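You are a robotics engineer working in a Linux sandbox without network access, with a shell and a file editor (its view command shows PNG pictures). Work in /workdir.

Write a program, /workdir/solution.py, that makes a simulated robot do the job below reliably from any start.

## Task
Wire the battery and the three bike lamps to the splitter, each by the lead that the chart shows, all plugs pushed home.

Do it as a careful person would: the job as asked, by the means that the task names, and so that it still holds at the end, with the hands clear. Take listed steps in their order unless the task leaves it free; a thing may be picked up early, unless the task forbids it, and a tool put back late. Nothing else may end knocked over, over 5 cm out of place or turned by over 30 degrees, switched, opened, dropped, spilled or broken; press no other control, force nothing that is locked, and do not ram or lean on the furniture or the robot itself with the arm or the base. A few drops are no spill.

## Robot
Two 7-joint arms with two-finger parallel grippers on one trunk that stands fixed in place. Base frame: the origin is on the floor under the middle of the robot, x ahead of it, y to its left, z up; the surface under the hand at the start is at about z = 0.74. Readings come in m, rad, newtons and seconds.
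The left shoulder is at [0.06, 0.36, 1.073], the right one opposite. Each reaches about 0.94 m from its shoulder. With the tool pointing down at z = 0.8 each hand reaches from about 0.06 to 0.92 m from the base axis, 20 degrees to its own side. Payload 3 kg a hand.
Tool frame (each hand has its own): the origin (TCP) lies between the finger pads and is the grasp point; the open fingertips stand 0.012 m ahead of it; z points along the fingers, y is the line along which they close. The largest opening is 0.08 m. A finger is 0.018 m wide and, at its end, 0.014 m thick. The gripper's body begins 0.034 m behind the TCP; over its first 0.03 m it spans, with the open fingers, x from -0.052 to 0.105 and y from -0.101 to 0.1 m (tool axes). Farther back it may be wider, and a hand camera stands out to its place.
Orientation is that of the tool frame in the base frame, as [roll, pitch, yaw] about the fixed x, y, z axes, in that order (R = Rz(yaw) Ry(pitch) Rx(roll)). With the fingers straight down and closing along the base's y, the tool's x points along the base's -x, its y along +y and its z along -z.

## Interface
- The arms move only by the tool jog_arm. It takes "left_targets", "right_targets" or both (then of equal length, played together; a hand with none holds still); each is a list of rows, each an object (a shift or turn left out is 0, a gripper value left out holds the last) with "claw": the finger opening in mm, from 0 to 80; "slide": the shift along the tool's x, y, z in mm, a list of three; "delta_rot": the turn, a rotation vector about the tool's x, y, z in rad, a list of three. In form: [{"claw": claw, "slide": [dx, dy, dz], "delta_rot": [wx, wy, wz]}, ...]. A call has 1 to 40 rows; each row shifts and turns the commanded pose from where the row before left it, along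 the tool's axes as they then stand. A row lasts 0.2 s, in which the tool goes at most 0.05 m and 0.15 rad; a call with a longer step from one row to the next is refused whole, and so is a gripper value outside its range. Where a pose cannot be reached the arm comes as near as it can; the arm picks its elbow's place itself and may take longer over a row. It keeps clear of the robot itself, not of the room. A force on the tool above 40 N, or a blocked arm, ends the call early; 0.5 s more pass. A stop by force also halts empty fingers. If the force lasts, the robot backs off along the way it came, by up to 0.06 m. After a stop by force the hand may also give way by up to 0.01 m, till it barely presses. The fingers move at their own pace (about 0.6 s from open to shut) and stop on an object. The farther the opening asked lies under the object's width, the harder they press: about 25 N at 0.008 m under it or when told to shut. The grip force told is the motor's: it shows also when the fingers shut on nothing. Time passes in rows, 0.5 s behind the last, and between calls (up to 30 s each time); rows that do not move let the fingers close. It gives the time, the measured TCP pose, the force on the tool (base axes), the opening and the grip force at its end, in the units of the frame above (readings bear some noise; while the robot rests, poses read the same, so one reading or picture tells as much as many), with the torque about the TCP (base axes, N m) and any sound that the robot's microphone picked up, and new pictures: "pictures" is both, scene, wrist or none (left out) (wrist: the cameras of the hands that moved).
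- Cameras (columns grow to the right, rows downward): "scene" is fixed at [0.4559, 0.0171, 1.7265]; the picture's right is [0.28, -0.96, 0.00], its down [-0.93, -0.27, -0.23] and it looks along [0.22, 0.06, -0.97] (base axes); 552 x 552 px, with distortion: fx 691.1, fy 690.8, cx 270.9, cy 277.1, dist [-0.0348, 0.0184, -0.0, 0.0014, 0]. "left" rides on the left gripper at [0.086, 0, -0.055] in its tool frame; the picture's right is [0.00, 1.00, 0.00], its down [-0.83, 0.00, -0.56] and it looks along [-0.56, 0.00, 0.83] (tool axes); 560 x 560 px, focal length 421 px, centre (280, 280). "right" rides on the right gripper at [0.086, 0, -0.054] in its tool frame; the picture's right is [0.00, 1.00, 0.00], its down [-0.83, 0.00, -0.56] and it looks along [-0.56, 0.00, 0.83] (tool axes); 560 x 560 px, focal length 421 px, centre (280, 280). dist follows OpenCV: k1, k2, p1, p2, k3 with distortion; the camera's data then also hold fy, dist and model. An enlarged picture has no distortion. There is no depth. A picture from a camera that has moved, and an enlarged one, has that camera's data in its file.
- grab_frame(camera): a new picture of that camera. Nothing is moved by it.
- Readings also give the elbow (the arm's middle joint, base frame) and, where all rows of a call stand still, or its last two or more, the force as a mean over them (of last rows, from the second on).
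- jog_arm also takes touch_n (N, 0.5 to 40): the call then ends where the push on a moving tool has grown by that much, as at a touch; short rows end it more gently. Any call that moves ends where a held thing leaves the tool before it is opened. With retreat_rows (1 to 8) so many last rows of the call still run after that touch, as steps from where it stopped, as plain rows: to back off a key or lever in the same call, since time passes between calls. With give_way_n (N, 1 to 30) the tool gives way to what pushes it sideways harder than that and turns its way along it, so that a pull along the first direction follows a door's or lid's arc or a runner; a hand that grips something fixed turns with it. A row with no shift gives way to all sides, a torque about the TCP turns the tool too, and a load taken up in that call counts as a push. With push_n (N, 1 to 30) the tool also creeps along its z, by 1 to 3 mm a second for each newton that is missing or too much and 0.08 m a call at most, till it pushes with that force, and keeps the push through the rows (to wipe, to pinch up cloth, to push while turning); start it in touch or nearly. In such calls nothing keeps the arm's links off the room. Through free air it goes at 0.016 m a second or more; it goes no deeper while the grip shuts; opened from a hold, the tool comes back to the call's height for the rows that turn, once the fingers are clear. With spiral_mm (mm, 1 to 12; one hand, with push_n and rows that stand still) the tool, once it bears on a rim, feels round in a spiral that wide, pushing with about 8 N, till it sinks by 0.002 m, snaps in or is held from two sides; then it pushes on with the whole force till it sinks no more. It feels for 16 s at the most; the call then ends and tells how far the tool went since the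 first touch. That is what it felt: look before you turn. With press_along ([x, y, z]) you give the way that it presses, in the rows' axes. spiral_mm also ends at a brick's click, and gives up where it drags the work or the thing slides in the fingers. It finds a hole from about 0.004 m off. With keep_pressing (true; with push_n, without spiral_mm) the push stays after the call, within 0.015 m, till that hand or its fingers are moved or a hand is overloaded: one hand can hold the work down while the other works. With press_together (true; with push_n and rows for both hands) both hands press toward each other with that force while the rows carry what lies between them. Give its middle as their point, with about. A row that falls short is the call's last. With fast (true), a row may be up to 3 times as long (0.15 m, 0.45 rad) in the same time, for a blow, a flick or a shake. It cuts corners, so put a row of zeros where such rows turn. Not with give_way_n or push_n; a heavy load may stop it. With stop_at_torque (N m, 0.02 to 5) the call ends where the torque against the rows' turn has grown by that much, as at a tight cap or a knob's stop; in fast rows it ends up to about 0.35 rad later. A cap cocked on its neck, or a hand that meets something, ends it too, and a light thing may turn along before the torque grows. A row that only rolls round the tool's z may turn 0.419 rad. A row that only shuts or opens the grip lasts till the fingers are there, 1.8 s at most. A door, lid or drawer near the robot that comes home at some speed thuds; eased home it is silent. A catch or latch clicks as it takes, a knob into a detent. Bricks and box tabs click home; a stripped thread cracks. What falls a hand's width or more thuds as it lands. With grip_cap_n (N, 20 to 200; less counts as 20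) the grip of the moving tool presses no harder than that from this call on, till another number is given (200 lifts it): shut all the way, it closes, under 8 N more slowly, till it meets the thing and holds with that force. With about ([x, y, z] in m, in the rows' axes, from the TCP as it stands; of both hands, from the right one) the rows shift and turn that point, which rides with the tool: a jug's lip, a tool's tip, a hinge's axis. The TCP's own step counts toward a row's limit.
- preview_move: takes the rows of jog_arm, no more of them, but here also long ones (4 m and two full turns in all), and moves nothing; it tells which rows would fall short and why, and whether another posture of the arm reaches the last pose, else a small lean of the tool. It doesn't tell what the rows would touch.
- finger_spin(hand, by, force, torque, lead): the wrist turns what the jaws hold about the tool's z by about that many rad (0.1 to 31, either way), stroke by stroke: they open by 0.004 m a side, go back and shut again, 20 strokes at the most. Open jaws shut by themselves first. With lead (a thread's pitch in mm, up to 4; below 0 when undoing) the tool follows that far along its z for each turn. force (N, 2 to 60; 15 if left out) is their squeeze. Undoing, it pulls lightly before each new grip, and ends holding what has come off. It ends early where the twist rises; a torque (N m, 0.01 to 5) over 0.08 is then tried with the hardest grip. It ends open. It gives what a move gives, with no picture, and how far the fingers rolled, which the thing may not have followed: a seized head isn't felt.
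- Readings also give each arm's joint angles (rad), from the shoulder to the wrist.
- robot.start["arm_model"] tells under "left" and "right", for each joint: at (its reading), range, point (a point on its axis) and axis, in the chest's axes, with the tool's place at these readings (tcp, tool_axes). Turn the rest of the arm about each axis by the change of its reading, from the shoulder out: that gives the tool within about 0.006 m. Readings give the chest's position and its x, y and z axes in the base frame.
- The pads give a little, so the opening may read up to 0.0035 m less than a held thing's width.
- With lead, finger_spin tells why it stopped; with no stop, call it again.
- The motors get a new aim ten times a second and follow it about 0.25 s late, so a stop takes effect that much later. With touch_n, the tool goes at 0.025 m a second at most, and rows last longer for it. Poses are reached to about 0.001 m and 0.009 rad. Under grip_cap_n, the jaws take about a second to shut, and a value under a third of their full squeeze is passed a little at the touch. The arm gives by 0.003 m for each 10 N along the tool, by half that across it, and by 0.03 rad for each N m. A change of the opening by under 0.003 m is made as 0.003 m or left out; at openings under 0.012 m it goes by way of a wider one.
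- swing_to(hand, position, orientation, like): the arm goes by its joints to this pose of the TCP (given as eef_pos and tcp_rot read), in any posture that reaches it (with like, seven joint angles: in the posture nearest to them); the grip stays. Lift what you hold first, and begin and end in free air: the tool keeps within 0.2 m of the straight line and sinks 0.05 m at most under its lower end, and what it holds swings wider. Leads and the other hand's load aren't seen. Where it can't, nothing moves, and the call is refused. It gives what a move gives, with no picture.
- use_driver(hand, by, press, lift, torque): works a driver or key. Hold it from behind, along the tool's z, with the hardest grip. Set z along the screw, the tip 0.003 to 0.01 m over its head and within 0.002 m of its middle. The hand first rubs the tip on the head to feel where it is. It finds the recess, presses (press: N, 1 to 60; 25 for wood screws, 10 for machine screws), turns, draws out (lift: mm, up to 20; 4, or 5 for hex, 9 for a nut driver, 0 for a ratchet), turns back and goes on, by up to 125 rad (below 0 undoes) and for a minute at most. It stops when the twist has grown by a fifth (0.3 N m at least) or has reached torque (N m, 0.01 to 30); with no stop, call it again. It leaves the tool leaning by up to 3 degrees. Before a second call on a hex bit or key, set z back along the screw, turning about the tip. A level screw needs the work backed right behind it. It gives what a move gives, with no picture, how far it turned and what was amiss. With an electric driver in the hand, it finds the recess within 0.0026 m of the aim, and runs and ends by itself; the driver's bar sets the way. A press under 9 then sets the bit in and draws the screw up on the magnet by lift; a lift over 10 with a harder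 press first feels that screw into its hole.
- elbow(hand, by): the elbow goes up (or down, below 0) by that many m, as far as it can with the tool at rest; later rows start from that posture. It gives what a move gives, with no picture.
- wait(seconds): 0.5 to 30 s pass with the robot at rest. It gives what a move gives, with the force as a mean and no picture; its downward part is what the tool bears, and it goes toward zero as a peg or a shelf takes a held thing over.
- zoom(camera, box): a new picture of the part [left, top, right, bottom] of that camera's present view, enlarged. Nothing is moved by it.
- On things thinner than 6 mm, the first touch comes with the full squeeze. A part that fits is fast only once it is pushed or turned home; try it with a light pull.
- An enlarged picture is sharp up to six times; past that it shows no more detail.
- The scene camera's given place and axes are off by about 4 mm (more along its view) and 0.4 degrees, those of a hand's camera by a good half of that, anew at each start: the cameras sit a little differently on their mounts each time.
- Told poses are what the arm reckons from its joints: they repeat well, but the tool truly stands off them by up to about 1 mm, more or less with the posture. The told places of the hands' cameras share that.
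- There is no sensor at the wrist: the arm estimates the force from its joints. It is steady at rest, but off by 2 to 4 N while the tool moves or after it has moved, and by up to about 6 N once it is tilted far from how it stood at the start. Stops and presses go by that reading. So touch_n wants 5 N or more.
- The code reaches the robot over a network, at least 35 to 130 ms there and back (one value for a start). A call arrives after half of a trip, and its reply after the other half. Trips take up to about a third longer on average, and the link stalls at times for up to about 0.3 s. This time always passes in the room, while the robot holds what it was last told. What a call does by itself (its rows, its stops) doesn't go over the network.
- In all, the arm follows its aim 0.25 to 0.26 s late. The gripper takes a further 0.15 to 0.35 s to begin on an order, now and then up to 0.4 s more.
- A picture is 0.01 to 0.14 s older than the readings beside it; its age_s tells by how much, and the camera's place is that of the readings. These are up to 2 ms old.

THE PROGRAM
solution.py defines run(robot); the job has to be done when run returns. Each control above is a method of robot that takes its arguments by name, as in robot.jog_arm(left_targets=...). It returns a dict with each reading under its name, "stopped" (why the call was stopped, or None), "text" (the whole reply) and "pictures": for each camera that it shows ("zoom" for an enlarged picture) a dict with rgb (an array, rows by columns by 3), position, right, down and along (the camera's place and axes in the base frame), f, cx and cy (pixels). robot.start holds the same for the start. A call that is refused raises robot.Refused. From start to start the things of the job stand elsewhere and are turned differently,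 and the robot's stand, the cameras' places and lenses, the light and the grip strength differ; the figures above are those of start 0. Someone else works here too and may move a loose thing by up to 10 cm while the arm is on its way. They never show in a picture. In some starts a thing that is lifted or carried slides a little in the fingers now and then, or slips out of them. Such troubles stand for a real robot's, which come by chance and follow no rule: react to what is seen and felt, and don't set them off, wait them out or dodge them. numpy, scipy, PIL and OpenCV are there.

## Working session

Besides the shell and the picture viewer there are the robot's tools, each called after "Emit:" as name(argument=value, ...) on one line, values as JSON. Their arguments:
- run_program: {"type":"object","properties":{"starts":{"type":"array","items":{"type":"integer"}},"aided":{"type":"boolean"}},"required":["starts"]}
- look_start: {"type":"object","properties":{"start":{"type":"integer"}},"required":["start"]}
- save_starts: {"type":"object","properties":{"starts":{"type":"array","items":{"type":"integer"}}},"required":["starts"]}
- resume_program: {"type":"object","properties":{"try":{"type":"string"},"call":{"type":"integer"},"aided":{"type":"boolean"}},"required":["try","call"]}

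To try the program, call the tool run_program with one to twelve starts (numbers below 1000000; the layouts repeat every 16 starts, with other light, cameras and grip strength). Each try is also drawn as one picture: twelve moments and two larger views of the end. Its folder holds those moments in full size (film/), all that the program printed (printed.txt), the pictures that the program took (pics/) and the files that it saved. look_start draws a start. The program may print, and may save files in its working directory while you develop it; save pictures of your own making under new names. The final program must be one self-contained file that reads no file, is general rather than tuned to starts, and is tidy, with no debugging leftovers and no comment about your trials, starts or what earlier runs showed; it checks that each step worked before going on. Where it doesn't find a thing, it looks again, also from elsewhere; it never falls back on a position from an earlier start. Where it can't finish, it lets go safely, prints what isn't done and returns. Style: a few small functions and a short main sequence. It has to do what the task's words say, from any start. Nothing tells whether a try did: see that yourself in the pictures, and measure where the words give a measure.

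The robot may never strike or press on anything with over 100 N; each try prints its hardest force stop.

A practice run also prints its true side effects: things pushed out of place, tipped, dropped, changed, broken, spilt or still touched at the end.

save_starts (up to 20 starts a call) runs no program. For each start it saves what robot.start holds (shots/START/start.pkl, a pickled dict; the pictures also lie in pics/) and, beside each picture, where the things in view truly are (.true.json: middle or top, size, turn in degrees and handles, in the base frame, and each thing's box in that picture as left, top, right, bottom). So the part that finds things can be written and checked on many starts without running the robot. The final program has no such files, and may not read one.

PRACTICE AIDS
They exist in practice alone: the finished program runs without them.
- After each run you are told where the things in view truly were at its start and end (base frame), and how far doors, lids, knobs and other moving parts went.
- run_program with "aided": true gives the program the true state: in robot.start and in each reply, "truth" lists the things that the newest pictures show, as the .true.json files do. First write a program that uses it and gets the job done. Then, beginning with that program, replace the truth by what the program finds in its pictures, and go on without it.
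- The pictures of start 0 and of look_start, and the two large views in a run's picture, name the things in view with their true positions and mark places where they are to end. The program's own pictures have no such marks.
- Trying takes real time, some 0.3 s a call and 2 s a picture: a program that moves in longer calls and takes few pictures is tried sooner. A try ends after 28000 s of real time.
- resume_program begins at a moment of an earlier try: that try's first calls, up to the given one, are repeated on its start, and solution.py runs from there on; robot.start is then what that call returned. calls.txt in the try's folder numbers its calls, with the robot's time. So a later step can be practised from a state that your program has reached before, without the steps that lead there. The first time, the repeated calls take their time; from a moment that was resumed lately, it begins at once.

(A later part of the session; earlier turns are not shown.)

View /tmp/m1.png

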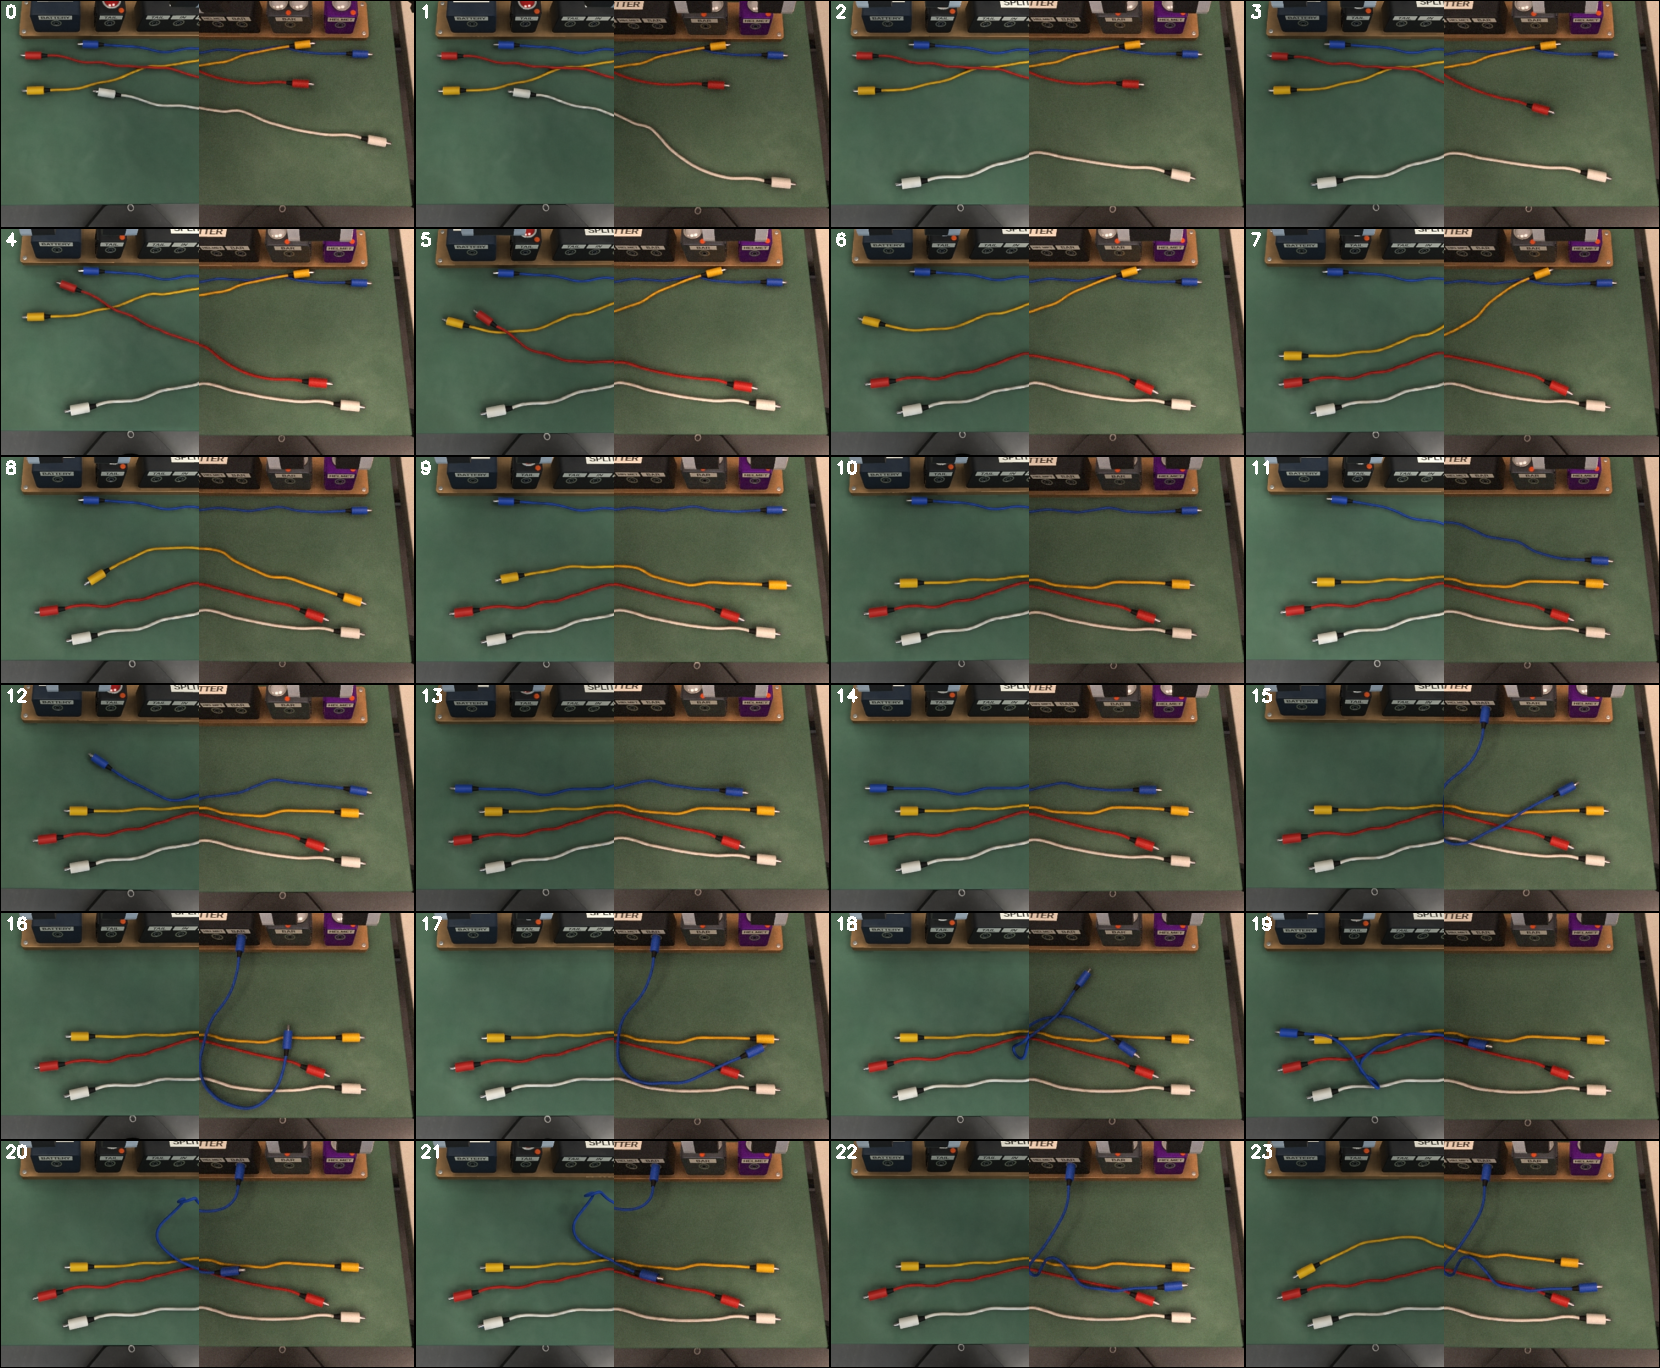

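View /tmp/m.png

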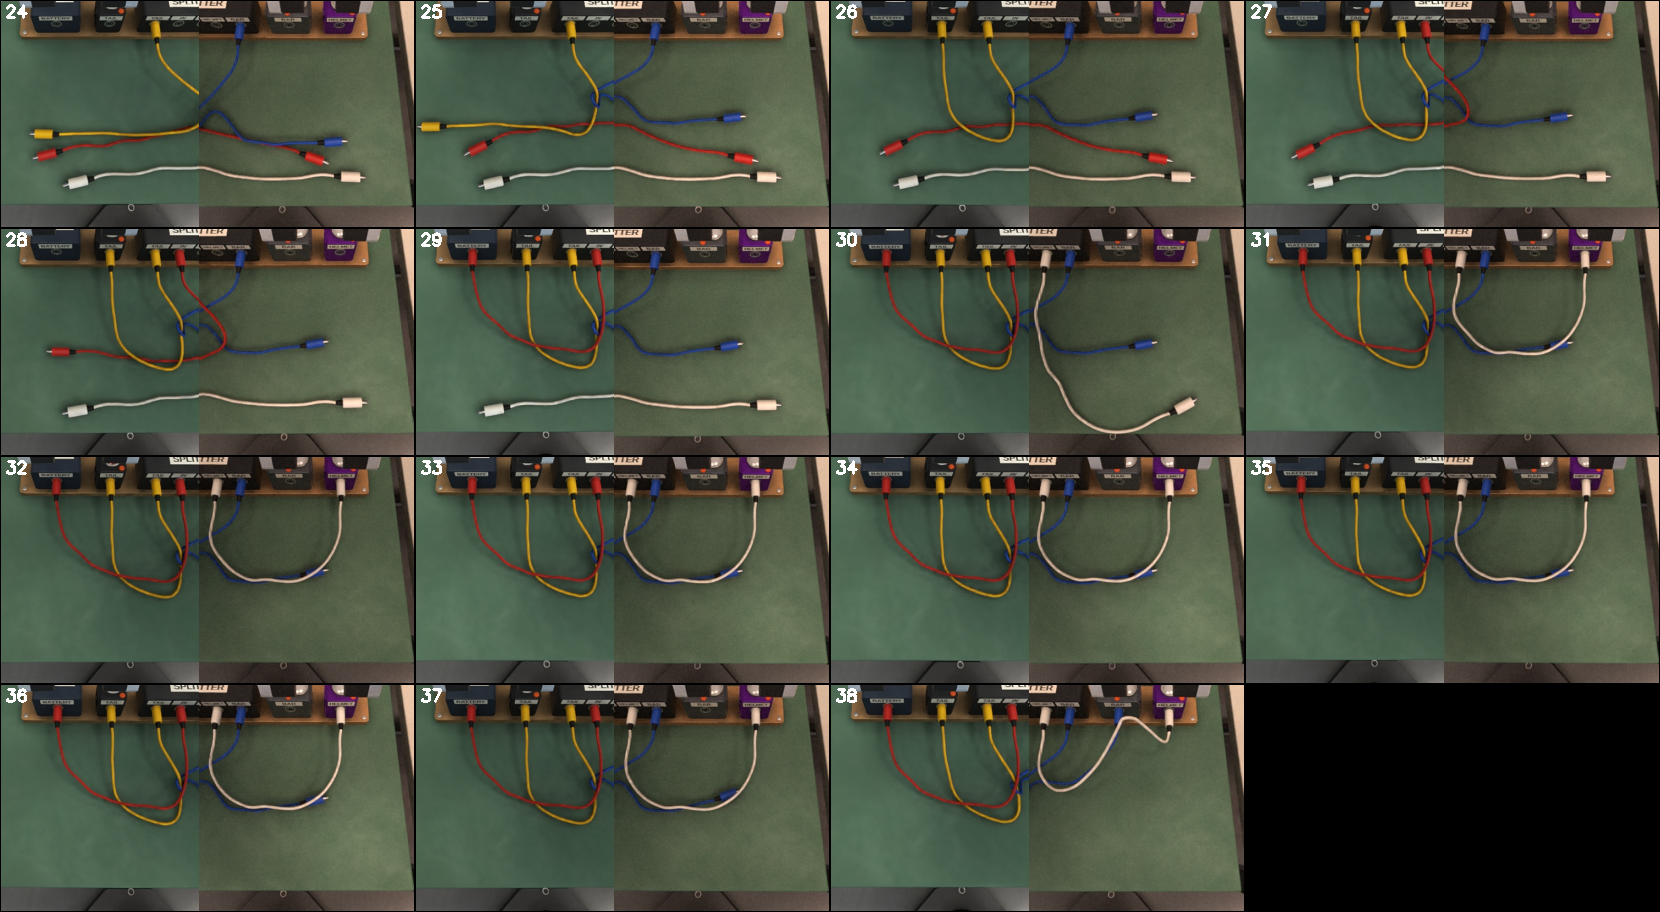

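```bash
cd /workdir; ls; ls dev; wc -l solution.py dev/main.py; sed -n 1,420p dev/main.py
```

```text
dev
pics
runs
shots
solution.py
start0
build.py
calib.py
calls.py
dbg.py
e_ins.py
e_probe.py
exlib.py
final_v1.py
final_v2.py
geo.py
inhand.py
inject.py
ins.py
main.py
main_v1.py
main_v2.py
main_v3.py
main_v4.py
main_v5.py
mapsat.py
mont.py
nv.py
p1.py
p2.py
p3.py
pull.py
rect.py
rl.py
seat.py
stops.py
sum.sh
surveys.py
t1.py
t10.py
t11.py
t12.py
t2.py
t3.py
t4.py
t5.py
t6.py
t7.py
t8.py
t9.py
  800 solution.py
  818 dev/main.py
 1618 total
"""Wires the battery and the three lamps to the splitter.

The hand is too wide to come down on a plug near the units, so the leads are first laid out in
lanes in front of the board. Then each lead is plugged in, and all plugs are checked by eye.
Once the board is found, all is reckoned in its frame: the origin is on the table under the middle
of the splitter's face, x points into the face and y to the left. A pose is (x, y, z, yaw, tilt).
"""
from collections import namedtuple
from contextlib import suppress

import cv2
import numpy as np
from scipy import ndimage, optimize
from scipy.spatial.transform import Rotation

SIDE = {'left': 1, 'right': -1}
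SOCKETS = {'battery': 0.212, 'tail lamp': 0.128, 'TAIL': 0.057, 'IN': 0.019,  # y along the board
           'HELMET': -0.019, 'BAR': -0.057, 'bar lamp': -0.133, 'helmet lamp': -0.212}
CHART = {'red': ('IN', 'battery'), 'yellow': ('TAIL', 'tail lamp'),  # as printed on the set's wiring chart
         'blue': ('BAR', 'bar lamp'), 'white': ('HELMET', 'helmet lamp')}
TABLE_Z, SOCKET_Z = 0.74, 0.042
PLUG_RADIUS, PLUG_HALF, PIN = 0.0065, 0.013, 0.009
CABLE_RADIUS, LEAD_LENGTH = 0.00225, 0.40
FINGERTIP, FINGER_ROOM, REACH = 0.012, 0.004, 0.79
EASY = 0.05  # the cost of a move, reckoned in metres of cable, up to which a grip counts as clean
PAD_EDGES = [((8.6, 9.0, 7.5), (8.8, 9.1, -4.5), (0, 1, 0)),  # mm: two ends, and the way out of the pad
             ((7.3, 7.8, -6.0), (-6.7, 7.7, -5.9), (0, 1, 0)),
             ((-8.15, 1.5, -5.9), (-8.15, 6.5, -5.9), (-0.6, 0, -0.8)),
             ((7.3, 2.0, 11.1), (7.3, 7.0, 11.1), (0.6, 0, 0.8))]
PLUG_RIMS = [(12.5, 6.3, (-0.7, 0.7), (0.6, 0.8)),  # mm along the plug, radius, arc from the top, way to the dark side
             (-13.95, 4.0, (-1.2, 1.2), (-0.6, -0.8)),
             (-24.3, 2.3, (-0.6, 0.6), (0.6, 0.8)),
             (-11.5, 6.65, (-2.1, -1.5), (0, 1)), (-11.5, 6.65, (1.5, 2.1), (0, 1))]
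GRID = np.stack(np.meshgrid(np.arange(-0.36, -0.0065, 0.001), np.arange(-0.42, 0.52, 0.001), 0.004,
                            indexing='ij'), -1)[:, :, 0]  # the millimetre cells of the table's maps

Plug = namedtuple('Plug', 'colour at heading')  # heading is None where only the cable's end is seen
Table = namedtuple('Table', 'plugs seated paint clutter bulky front')
Move = namedtuple('Move', 'cost skill hand pose plug goal')


class Trouble(Exception):
    """A step did not go as planned."""


def note(*words):
    pass


# ---------------------------------------------------------------- geometry and pictures

def direction(heading):
    return np.array([np.cos(heading), np.sin(heading), 0])


def tool_axes(yaw, tilt):
    return Rotation.from_euler('yz', [np.pi - tilt, yaw]).as_matrix()


def wrist_yaw(hand, yaw):
    """The same heading, counted within the turn that this wrist has."""
    middle = -SIDE[hand] * np.radians(58)
    return (yaw - middle + np.pi) % (2 * np.pi) - np.pi + middle


def climb(score, start, steps, tolerance=0.03):
    """The nearby maximum of score, and its value."""
    simplex = np.vstack([np.zeros(len(steps)), np.eye(len(steps))])
    best = optimize.minimize(lambda p: -score(start + p * steps), simplex[0], method='Nelder-Mead',
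                             options={'initial_simplex': simplex, 'xatol': tolerance, 'fatol': np.inf})
    return start + best.x * steps, -best.fun


def lattice(*ranges):
    return np.stack(np.meshgrid(*ranges), -1).reshape(-1, len(ranges))


class View:
    """A picture, with its camera moved by shift and placed in the frame (origin, axes)."""

    def __init__(self, picture, origin, axes, shift):
        told = np.array([picture['right'], picture['down'], picture['along']])
        self.axes = told @ axes
        self.eye = (picture['position'] + shift @ told - origin) @ axes
        self.f, self.centre = picture['f'], np.array([picture['cx'], picture['cy']]) - 0.5
        self.rgb = picture['rgb'].astype(np.float32)

    def sample(self, image, points):
        """The image's values where these points appear; nan outside it."""
        local = (points - self.eye) @ self.axes.T
        pixels = (self.centre + self.f * local[..., :2] / np.maximum(local[..., 2:], 1e-3)).astype(np.float32)
        values = cv2.remap(image, pixels.reshape(-1, *pixels.shape[-2:]), None, cv2.INTER_LINEAR, borderValue=np.nan)
        return values.reshape(points.shape[:-1])

    def shade(self, blur):
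        return cv2.GaussianBlur(np.log(self.rgb.mean(axis=2) + 10), (0, 0), blur)

    def table_colour(self):
        red, green, blue = np.moveaxis(self.rgb, -1, 0)
        return np.median(self.rgb[(green > 1.15 * red) & (green > 1.05 * blue) & (green > 30)], axis=0)

    def masks(self, table_colour):
        """Where each colour shows, judged against the table's own colour."""
        image = cv2.GaussianBlur(self.rgb, (0, 0), 0.7) / table_colour + 0.02
        level = image[..., 1]
        warm, cool = image[..., 0] / level, image[..., 2] / level
        masks = {'red': (warm > 2.2) & (cool > 0.8) & (cool < 1.6),
                 'yellow': (warm > 1.3) & (warm < 2.3) & (cool < 0.52),
                 'blue': (warm < 1.2) & (cool > 1.7),
                 'white': (warm > 1.14) & (warm < 1.6) & (cool > 0.95) & (cool < 1.45) & (level > 0.9),
                 'black': (warm > 1.1) & (warm < 1.9) & (cool > 0.95) & (cool < 1.7) & (level < 0.5),
                 'table': (abs(warm - 1) < 0.13) & (abs(cool - 1) < 0.16)}
        return {name: mask.astype(np.float32) for name, mask in masks.items()}


# ---------------------------------------------------------------- the robot

class Arms:
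    """The robot, with its poses and pictures given in the board's frame, and what it has done so far."""

    def __init__(self, robot):
        self.robot, self.reply = robot, robot.start
        self.origin, self.axes = np.zeros(3), np.eye(3)
        self.shift = {hand: np.zeros(3) for hand in SIDE}
        self.table_colour, self.plugged, self.tried = {}, set(), []

    def tool(self, hand):
        return (np.array(self.reply[hand + '_eef_pos']),
                Rotation.from_euler('xyz', self.reply[hand + '_tcp_rot']).as_matrix())

    def pose(self, hand):
        at, axes = self.tool(hand)
        axes = self.axes.T @ axes
        yaw = wrist_yaw(hand, np.arctan2(-axes[0, 1], axes[1, 1]))
        return np.r_[(at - self.origin) @ self.axes, yaw, np.arcsin(-axes[2, 0])]

    def gap(self, hand):
        return self.reply[hand + '_finger_gap']

    def view(self, hand):
        return View(self.reply['pictures'][hand], self.origin, self.axes, self.shift[hand])

    def stretch(self, hand, *points):
        """How far the farthest of these points is from the shoulder, along the floor."""
        shoulder = (np.array([0.06, 0.36 * SIDE[hand], 0]) - self.origin) @ self.axes
        distances = [np.linalg.norm((point - shoulder)[..., :2], axis=-1) for point in points]
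        return np.max(np.broadcast_arrays(*distances), axis=0)

    def rows(self, hand, path, step, start=None):
        """The jog rows, at most a step long, that lead through these poses."""
        rows, last = [], self.pose(hand) if start is None else start
        axes = self.axes.T @ self.tool(hand)[1] if start is None else tool_axes(*start[3:])
        for goal in np.array(path, float):
            count = 1 + int(max(np.linalg.norm((goal - last)[:3]) / step, np.linalg.norm((goal - last)[3:]) / 0.135))
            for pose in np.linspace(last, goal, count + 1)[1:]:
                turned = tool_axes(*pose[3:])
                rows.append({'slide': ((pose - last)[:3] @ axes * 1000).tolist(),
                             'delta_rot': Rotation.from_matrix(axes.T @ turned).as_rotvec().tolist()})
                last, axes = pose, turned
        return rows

    def jog(self, rows, **options):
        try:
            self.reply = self.robot.jog_arm(**{hand + '_targets': own for hand, own in rows.items()}, **options)
        except self.robot.Refused as refusal:
            raise Trouble(refusal)
        return self.reply['stopped']

    def move(self, paths, step=0.04, opening=None, look=False):
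        """Takes each hand through its poses; opening goes to the first hand."""
        ends = {hand: path[-1:] for hand, path in paths.items()}
        if self.follow(paths, step, opening, look) and self.follow(ends, step, None, look):
            raise Trouble('a hand fell short')

    def follow(self, paths, step, opening, look):
        """Plays the paths together; tells whether a hand ended off its last pose."""
        rows = {hand: self.rows(hand, path, step) for hand, path in paths.items()}
        count = max(len(own) for own in rows.values())
        rows = {hand: own + [{}] * (count - len(own)) for hand, own in rows.items()}
        if opening is not None:
            rows[next(iter(rows))][0]['claw'] = opening * 1000
        for first in range(0, count, 40):
            pictures = 'wrist' if look and first + 40 >= count else 'none'
            if self.jog({hand: own[first:first + 40] for hand, own in rows.items()}, pictures=pictures):
                raise Trouble(self.reply['stopped'])
        misses = [self.pose(hand) - path[-1] for hand, path in paths.items()]
        return any(np.linalg.norm(miss[:3]) > 0.005 or np.linalg.norm(miss[3:]) > 0.05 for miss in misses)

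    def unwind(self, hand):
        """Once the shoulder has turned far, swings the arm back to its first posture, with the tool where it is."""
        if abs(self.reply[hand + '_joint angles'][0]) > 1.5:
            with suppress(self.robot.Refused):
                self.reply = self.robot.swing_to(hand=hand, position=self.reply[hand + '_eef_pos'],
                                                 orientation=self.reply[hand + '_tcp_rot'],
                                                 like=self.robot.start[hand + '_joint angles'])
            note('unwound', hand, np.array(self.reply[hand + '_joint angles']), self.pose(hand) * 1000)

    def grip(self, hand, opening):
        self.jog({hand: [{'claw': opening * 1000}]})

    def lower(self, hand, pose, beyond=0.0):
        """Creeps down to the pose or so far beyond it, and backs off from a touch; gives how far above it that was."""
        near = raised(pose, 0.005)
        rows = self.rows(hand, [near], 0.0025) + self.rows(hand, [raised(pose, -beyond)], 0.0006, near)
        touched = self.jog({hand: rows}, touch_n=6)
        above = self.pose(hand)[2] - pose[2]
        if touched:
            self.jog({hand: [{'slide': [0, 0, -1]}]})
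        return above


def at_height(pose, z):
    return np.r_[pose[:2], z, pose[3:]]


def raised(pose, by):
    return at_height(pose, pose[2] + by)


def aside(hand):
    """The path that takes the other hand out of this one's way."""
    other = 'right' if hand == 'left' else 'left'
    return {other: [(-0.22, 0.5 * SIDE[other], 0.3, 0, 0)]}


# ---------------------------------------------------------------- finding the board

def camera_shift(arms, hand):
    """How far the hand's camera sits off its told place, from where it sees the finger pads."""
    view = View(arms.reply['pictures'][hand], *arms.tool(hand), np.zeros(3))
    edges = np.vstack([np.linspace(a, b, 12) for a, b, _ in PAD_EDGES]) / 1000 + (0, arms.gap(hand) / 2, 0)
    out = 0.0003 * np.repeat([edge[2] for edge in PAD_EDGES], 12, axis=0)
    inside, outside = (np.vstack([points, points * (1, -1, 1)]) for points in (edges - out, edges + out))

    def contrast(shade, shift):
        step = view.sample(shade, outside - shift) - view.sample(shade, inside - shift)
        return np.nan_to_num(np.clip(step, -0.2, 0.6)).mean(axis=-1)

    shifts, sharp = lattice(*[np.arange(-0.0077, 0.008, 0.0007)] * 3), view.shade(0.8)
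    rough = shifts[contrast(view.shade(2.0), shifts[:, None]).argmax()]
    return view.axes @ climb(lambda shift: contrast(sharp, shift), rough, [0.0004] * 3)[0]


def face_contrast(view, shade, boards, sockets, light, darks):
    """For boards (x, y, z, yaw): how much brighter the spots 'light' round each socket are than 'darks'."""
    x, y, z, yaw = np.moveaxis(boards[..., None, :], -1, 0)

    def brightness(spots):
        across, up = np.add.outer(sockets, spots[:, 0]).ravel(), np.tile(spots[:, 1], len(sockets))
        return view.sample(shade, np.stack([x - np.sin(yaw) * across, y + np.cos(yaw) * across, z + SOCKET_Z + up], -1))

    step = brightness(light) - np.max([brightness(dark) for dark in darks], axis=0)
    return np.nan_to_num(0.7 * np.tanh(np.maximum(step, -0.3) / 0.7)).mean(axis=-1)


def search_labels(views):
    """The board's rough place, from its row of white labels."""
    light, *darks = (lattice(np.linspace(-0.015, 0.015, 5), up) for up in (0.016, 0.002, -0.016, 0.027))
    sockets, shades, best = np.array(list(SOCKETS.values())), [view.shade(2.0) for view in views], (-1, None)
    for yaw in np.radians(np.arange(-12, 12.1, 1.5)):
        boards = lattice(np.arange(0.5, 0.9, 0.005), np.arange(-0.25, 0.3, 0.008), TABLE_Z, yaw)
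        scores = sum(face_contrast(v, s, boards, sockets, light, darks) for v, s in zip(views, shades))
        best = max(best, (scores.max(), tuple(boards[scores.argmax()])))
    return np.array(best[1]), best[0]


def fit_rings(view, board, sockets, free):
    """The board's exact place, from the metal rings of these sockets; free tells which values may change."""
    around = np.linspace(0, 2 * np.pi, 24, endpoint=False)
    light, *darks = (radius * np.c_[np.cos(around), np.sin(around)] for radius in (0.0076, 0.0054, 0.0096))
    shade, steps = view.shade(1.2), np.multiply(free, (0.0015, 0.002, 0.002, 0.006))

    def score(boards):
        return face_contrast(view, shade, boards, sockets, light, darks)

    boards = board + lattice(*[np.unique(step * np.arange(-4, 5)) for step in steps])
    return climb(score, boards[score(boards).argmax()], steps / 2)


def find_board(arms):
    """Calibrates the hands' cameras and sets the frame on the board."""
    shifts = [[camera_shift(arms, hand) for hand in SIDE]]

    def look(paths):
        arms.move(paths, look=True)
        shifts.append([camera_shift(arms, hand) for hand in SIDE])
        arms.shift = dict(zip(SIDE, np.median(shifts, axis=0)))
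        return [arms.view(hand) for hand in SIDE]

    for ahead, apart in ((0.45, 0.2), (0.38, 0.17), (0.52, 0.24)):
        board, score = search_labels(look({hand: [(ahead, apart * side, 1.05, 0, 0)] for hand, side in SIDE.items()}))
        if score < 0.25:
            continue
        axes = Rotation.from_euler('z', board[3]).as_matrix()
        views = look({hand: [np.r_[board[:3] + axes @ (-0.13, 0.15 * side, 0.16), board[3], 0.26]]
                      for hand, side in SIDE.items()})
        halves = np.array(list(SOCKETS.values())).reshape(2, 4)
        fits, scores = zip(*(fit_rings(view, board, half, (1, 1, 1, 1)) for view, half in zip(views, halves)))
        note('board', board, score, fits, scores, arms.shift)
        if min(scores) > 0.15:
            left, right = (fit[:3] + half.mean() * direction(fit[3] + np.pi / 2) for fit, half in zip(fits, halves))
            yaw = np.arctan2(right[0] - left[0], left[1] - right[1])
            arms.origin, arms.axes = (left + right) / 2, Rotation.from_euler('z', yaw).as_matrix()
            return
    raise Trouble('the board was not found')


# ---------------------------------------------------------------- finding the leads

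def outline(eye, at, axis, grow):
    """Points on the outline of a plug's body as seen from eye, grown by so much."""
    side = np.cross(axis, at - eye)
    side /= np.linalg.norm(side)
    over = np.cross(axis, side) * np.sign((at - eye) @ axis)
    radius, half = PLUG_RADIUS + grow, PLUG_HALF + grow
    run, front = np.linspace(-0.011, 0.012, 8)[:, None], np.linspace(-1.2, 1.2, 9)[:, None]
    rear = np.c_[[-1.15, -1.0, -0.85, 0.85, 1.0, 1.15]]
    return at + np.vstack([run * axis + radius * side, run * axis - radius * side,
                           half * axis + radius * (np.sin(front) * side + np.cos(front) * over),
                           (0.0005 - half) * axis + (radius - 0.0005) * (np.sin(rear) * side - np.cos(rear) * over)])


def fit_plug(view, masks, colour, at, headings):
    """The plug of this colour near that place, and how well it fits (0 to 1)."""
    blur = 0.0007 * view.f / np.linalg.norm(at - view.eye)
    paint, black = (cv2.GaussianBlur(masks[name], (0, 0), blur) for name in (colour, 'black'))

    def score(guess, band):
        middle, axis = np.r_[guess[:2], at[2]], direction(guess[2])
        inside, outside = (view.sample(paint, outline(view.eye, middle, axis, grow)) for grow in (-band, band))
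        sleeve = view.sample(black, middle - np.outer([0.018, 0.020, 0.022], axis))
        behind, ahead = (view.sample(paint, middle + np.outer([0.026, 0.028, 0.030], way * axis)) for way in (-1, 1))
        return np.nan_to_num(0.7 * (inside - outside).mean() + 0.2 * sleeve.mean() + 0.1 * (behind - ahead).mean())

    guesses = sorted((np.r_[at[:2], heading] for heading in headings), key=lambda guess: -score(guess, 0.003))
    rough = max((climb(lambda guess: score(guess, 0.003), start, [0.003, 0.003, 0.15], 0.1) for start in guesses[:4]),
                key=lambda result: result[1])[0]
    fine = climb(lambda guess: score(guess, 0.001), rough, [0.0007, 0.0007, 0.04])[0]
    return Plug(colour, np.r_[fine[:2], at[2]], fine[2]), score(fine, 0.002)


def held_plug(arms, hand, expected):
    """Where the held plug sits in the tool's axes, and the tilt that makes it level, from the rims seen on it."""
    view = View(arms.reply['pictures'][hand], *arms.tool(hand), arms.shift[hand])

    def rims(grow):
        return np.array([(along + grow * out[0], *(radius + grow * out[1]) * np.array([np.sin(angle), np.cos(angle)]))
                         for along, radius, arc, out in PLUG_RIMS for angle in np.linspace(*arc, 9)]) / 1000

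    def score(guesses, image, points):
        turns = np.array([tool_axes(0, tilt) for tilt in guesses[:, 3]])
        light, dark = (view.sample(image, expected + guesses[:, None, :3] + own @ turns) for own in points)
        return np.sqrt(np.nan_to_num(light - dark).clip(0) + 2).mean(axis=1) - 3e4 * (guesses[:, :3] ** 2).sum(axis=1)

    soft, sharp = (cv2.GaussianBlur(view.rgb.max(axis=2), (0, 0), blur) for blur in (2.5, 1.0))
    guesses = lattice(np.linspace(-0.008, 0.008, 21), 0, np.linspace(-0.0056, 0.0056, 15), np.linspace(-0.24, 0.24, 13))
    rough, near = guesses[score(guesses, soft, (rims(-0.8), rims(0.8))).argmax()], (rims(-0.4), rims(0.4))
    fine = climb(lambda guess: score(guess[None], sharp, near)[0], rough, [0.0005, 0.0003, 0.0005, 0.02])[0]
    return expected + fine[:3] * (1, 0, 1), fine[3]


def loose_plugs(view, masks, colour, flat):
    """Fits a plug wherever the flat map of this colour is too thick for a cable."""
    cores, count = ndimage.label(ndimage.distance_transform_edt(flat) > 4.2)
    cores = [GRID[cores == index + 1] for index in range(count)]
    return [fit_plug(view, masks, colour, np.r_[core.mean(axis=0)[:2], PLUG_RADIUS], np.arange(16) * np.pi / 8)
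            for core in cores if 12 < len(core) < 500]


def distinct(fits):
    """The plugs that fit well, each only once."""
    plugs = []
    for plug, score in sorted(fits, key=lambda fit: -fit[1] + 0.1 * abs(fit[0].at[1])):
        if score > 0.5 and all(np.linalg.norm(plug.at - other.at) > 0.012 for other in plugs):
            plugs.append(plug)
    return plugs


def sits_in(view, paint, name):
    """Whether a plug's body of this paint shows right in front of the socket."""
    body = lattice(np.linspace(-0.023, -0.003, 8), SOCKETS[name] + np.linspace(-0.003, 0.003, 3), SOCKET_Z)
    return np.nan_to_num(view.sample(paint, body)).mean() > 0.6


def table_top(green):
    """The map's cells that belong to the table."""
    green = cv2.morphologyEx(green.astype(np.uint8), cv2.MORPH_OPEN, np.ones((9, 9)))
    return cv2.fillConvexPoly(np.zeros_like(green), cv2.convexHull(cv2.findNonZero(green)), 1) > 0


def without_specks(flat):
    blobs, _ = ndimage.label(ndimage.binary_opening(flat, np.ones((2, 2))))
    return (blobs > 0) & (np.bincount(blobs.ravel())[blobs] > 60)


def look_down(arms, nudge):
    """Looks down with both hands: the loose and the seated plugs, and maps of the leads and of all on the table."""
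    arms.move({hand: [(-0.125 - nudge, (0.18 + nudge) * side, 0.285 + nudge, 0, -0.26)]
               for hand, side in SIDE.items()}, look=True)
    views = {hand: arms.view(hand) for hand in SIDE}
    arms.table_colour = {hand: view.table_colour() for hand, view in views.items()}
    masks = {hand: view.masks(arms.table_colour[hand]) for hand, view in views.items()}
    flat = {hand: {name: views[hand].sample(mask, GRID) for name, mask in masks[hand].items()} for hand in SIDE}
    by_left = np.isnan(flat['right']['table']) | (GRID[..., 1] > 0) & ~np.isnan(flat['left']['table'])
    joined = {name: np.where(by_left, flat['left'][name], flat['right'][name]) > 0.5 for name in flat['left']}
    top = table_top(joined['table'])
    inner = ndimage.binary_erosion(top, iterations=4, border_value=1)
    plugs = {colour: distinct(fit for hand in SIDE for fit in
                              loose_plugs(views[hand], masks[hand], colour, (flat[hand][colour] > 0.5) & top))
             for colour in CHART}
    seated = {name for colour, names in CHART.items() for name in names
              if any(sits_in(views[hand], masks[hand][colour], name) for hand in SIDE)}
    paint = {colour: without_specks(joined[colour] & inner) for colour in CHART}
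    clutter = ~joined['table'] & inner
    disc = cv2.getStructuringElement(cv2.MORPH_ELLIPSE, (11, 11))
    bulky = cv2.morphologyEx(clutter.view(np.uint8), cv2.MORPH_OPEN, disc) > 0
    return Table(plugs, seated, paint, clutter, bulky, GRID[top & (abs(GRID[..., 1]) < 0.01), 0].min())


def survey(arms):
```

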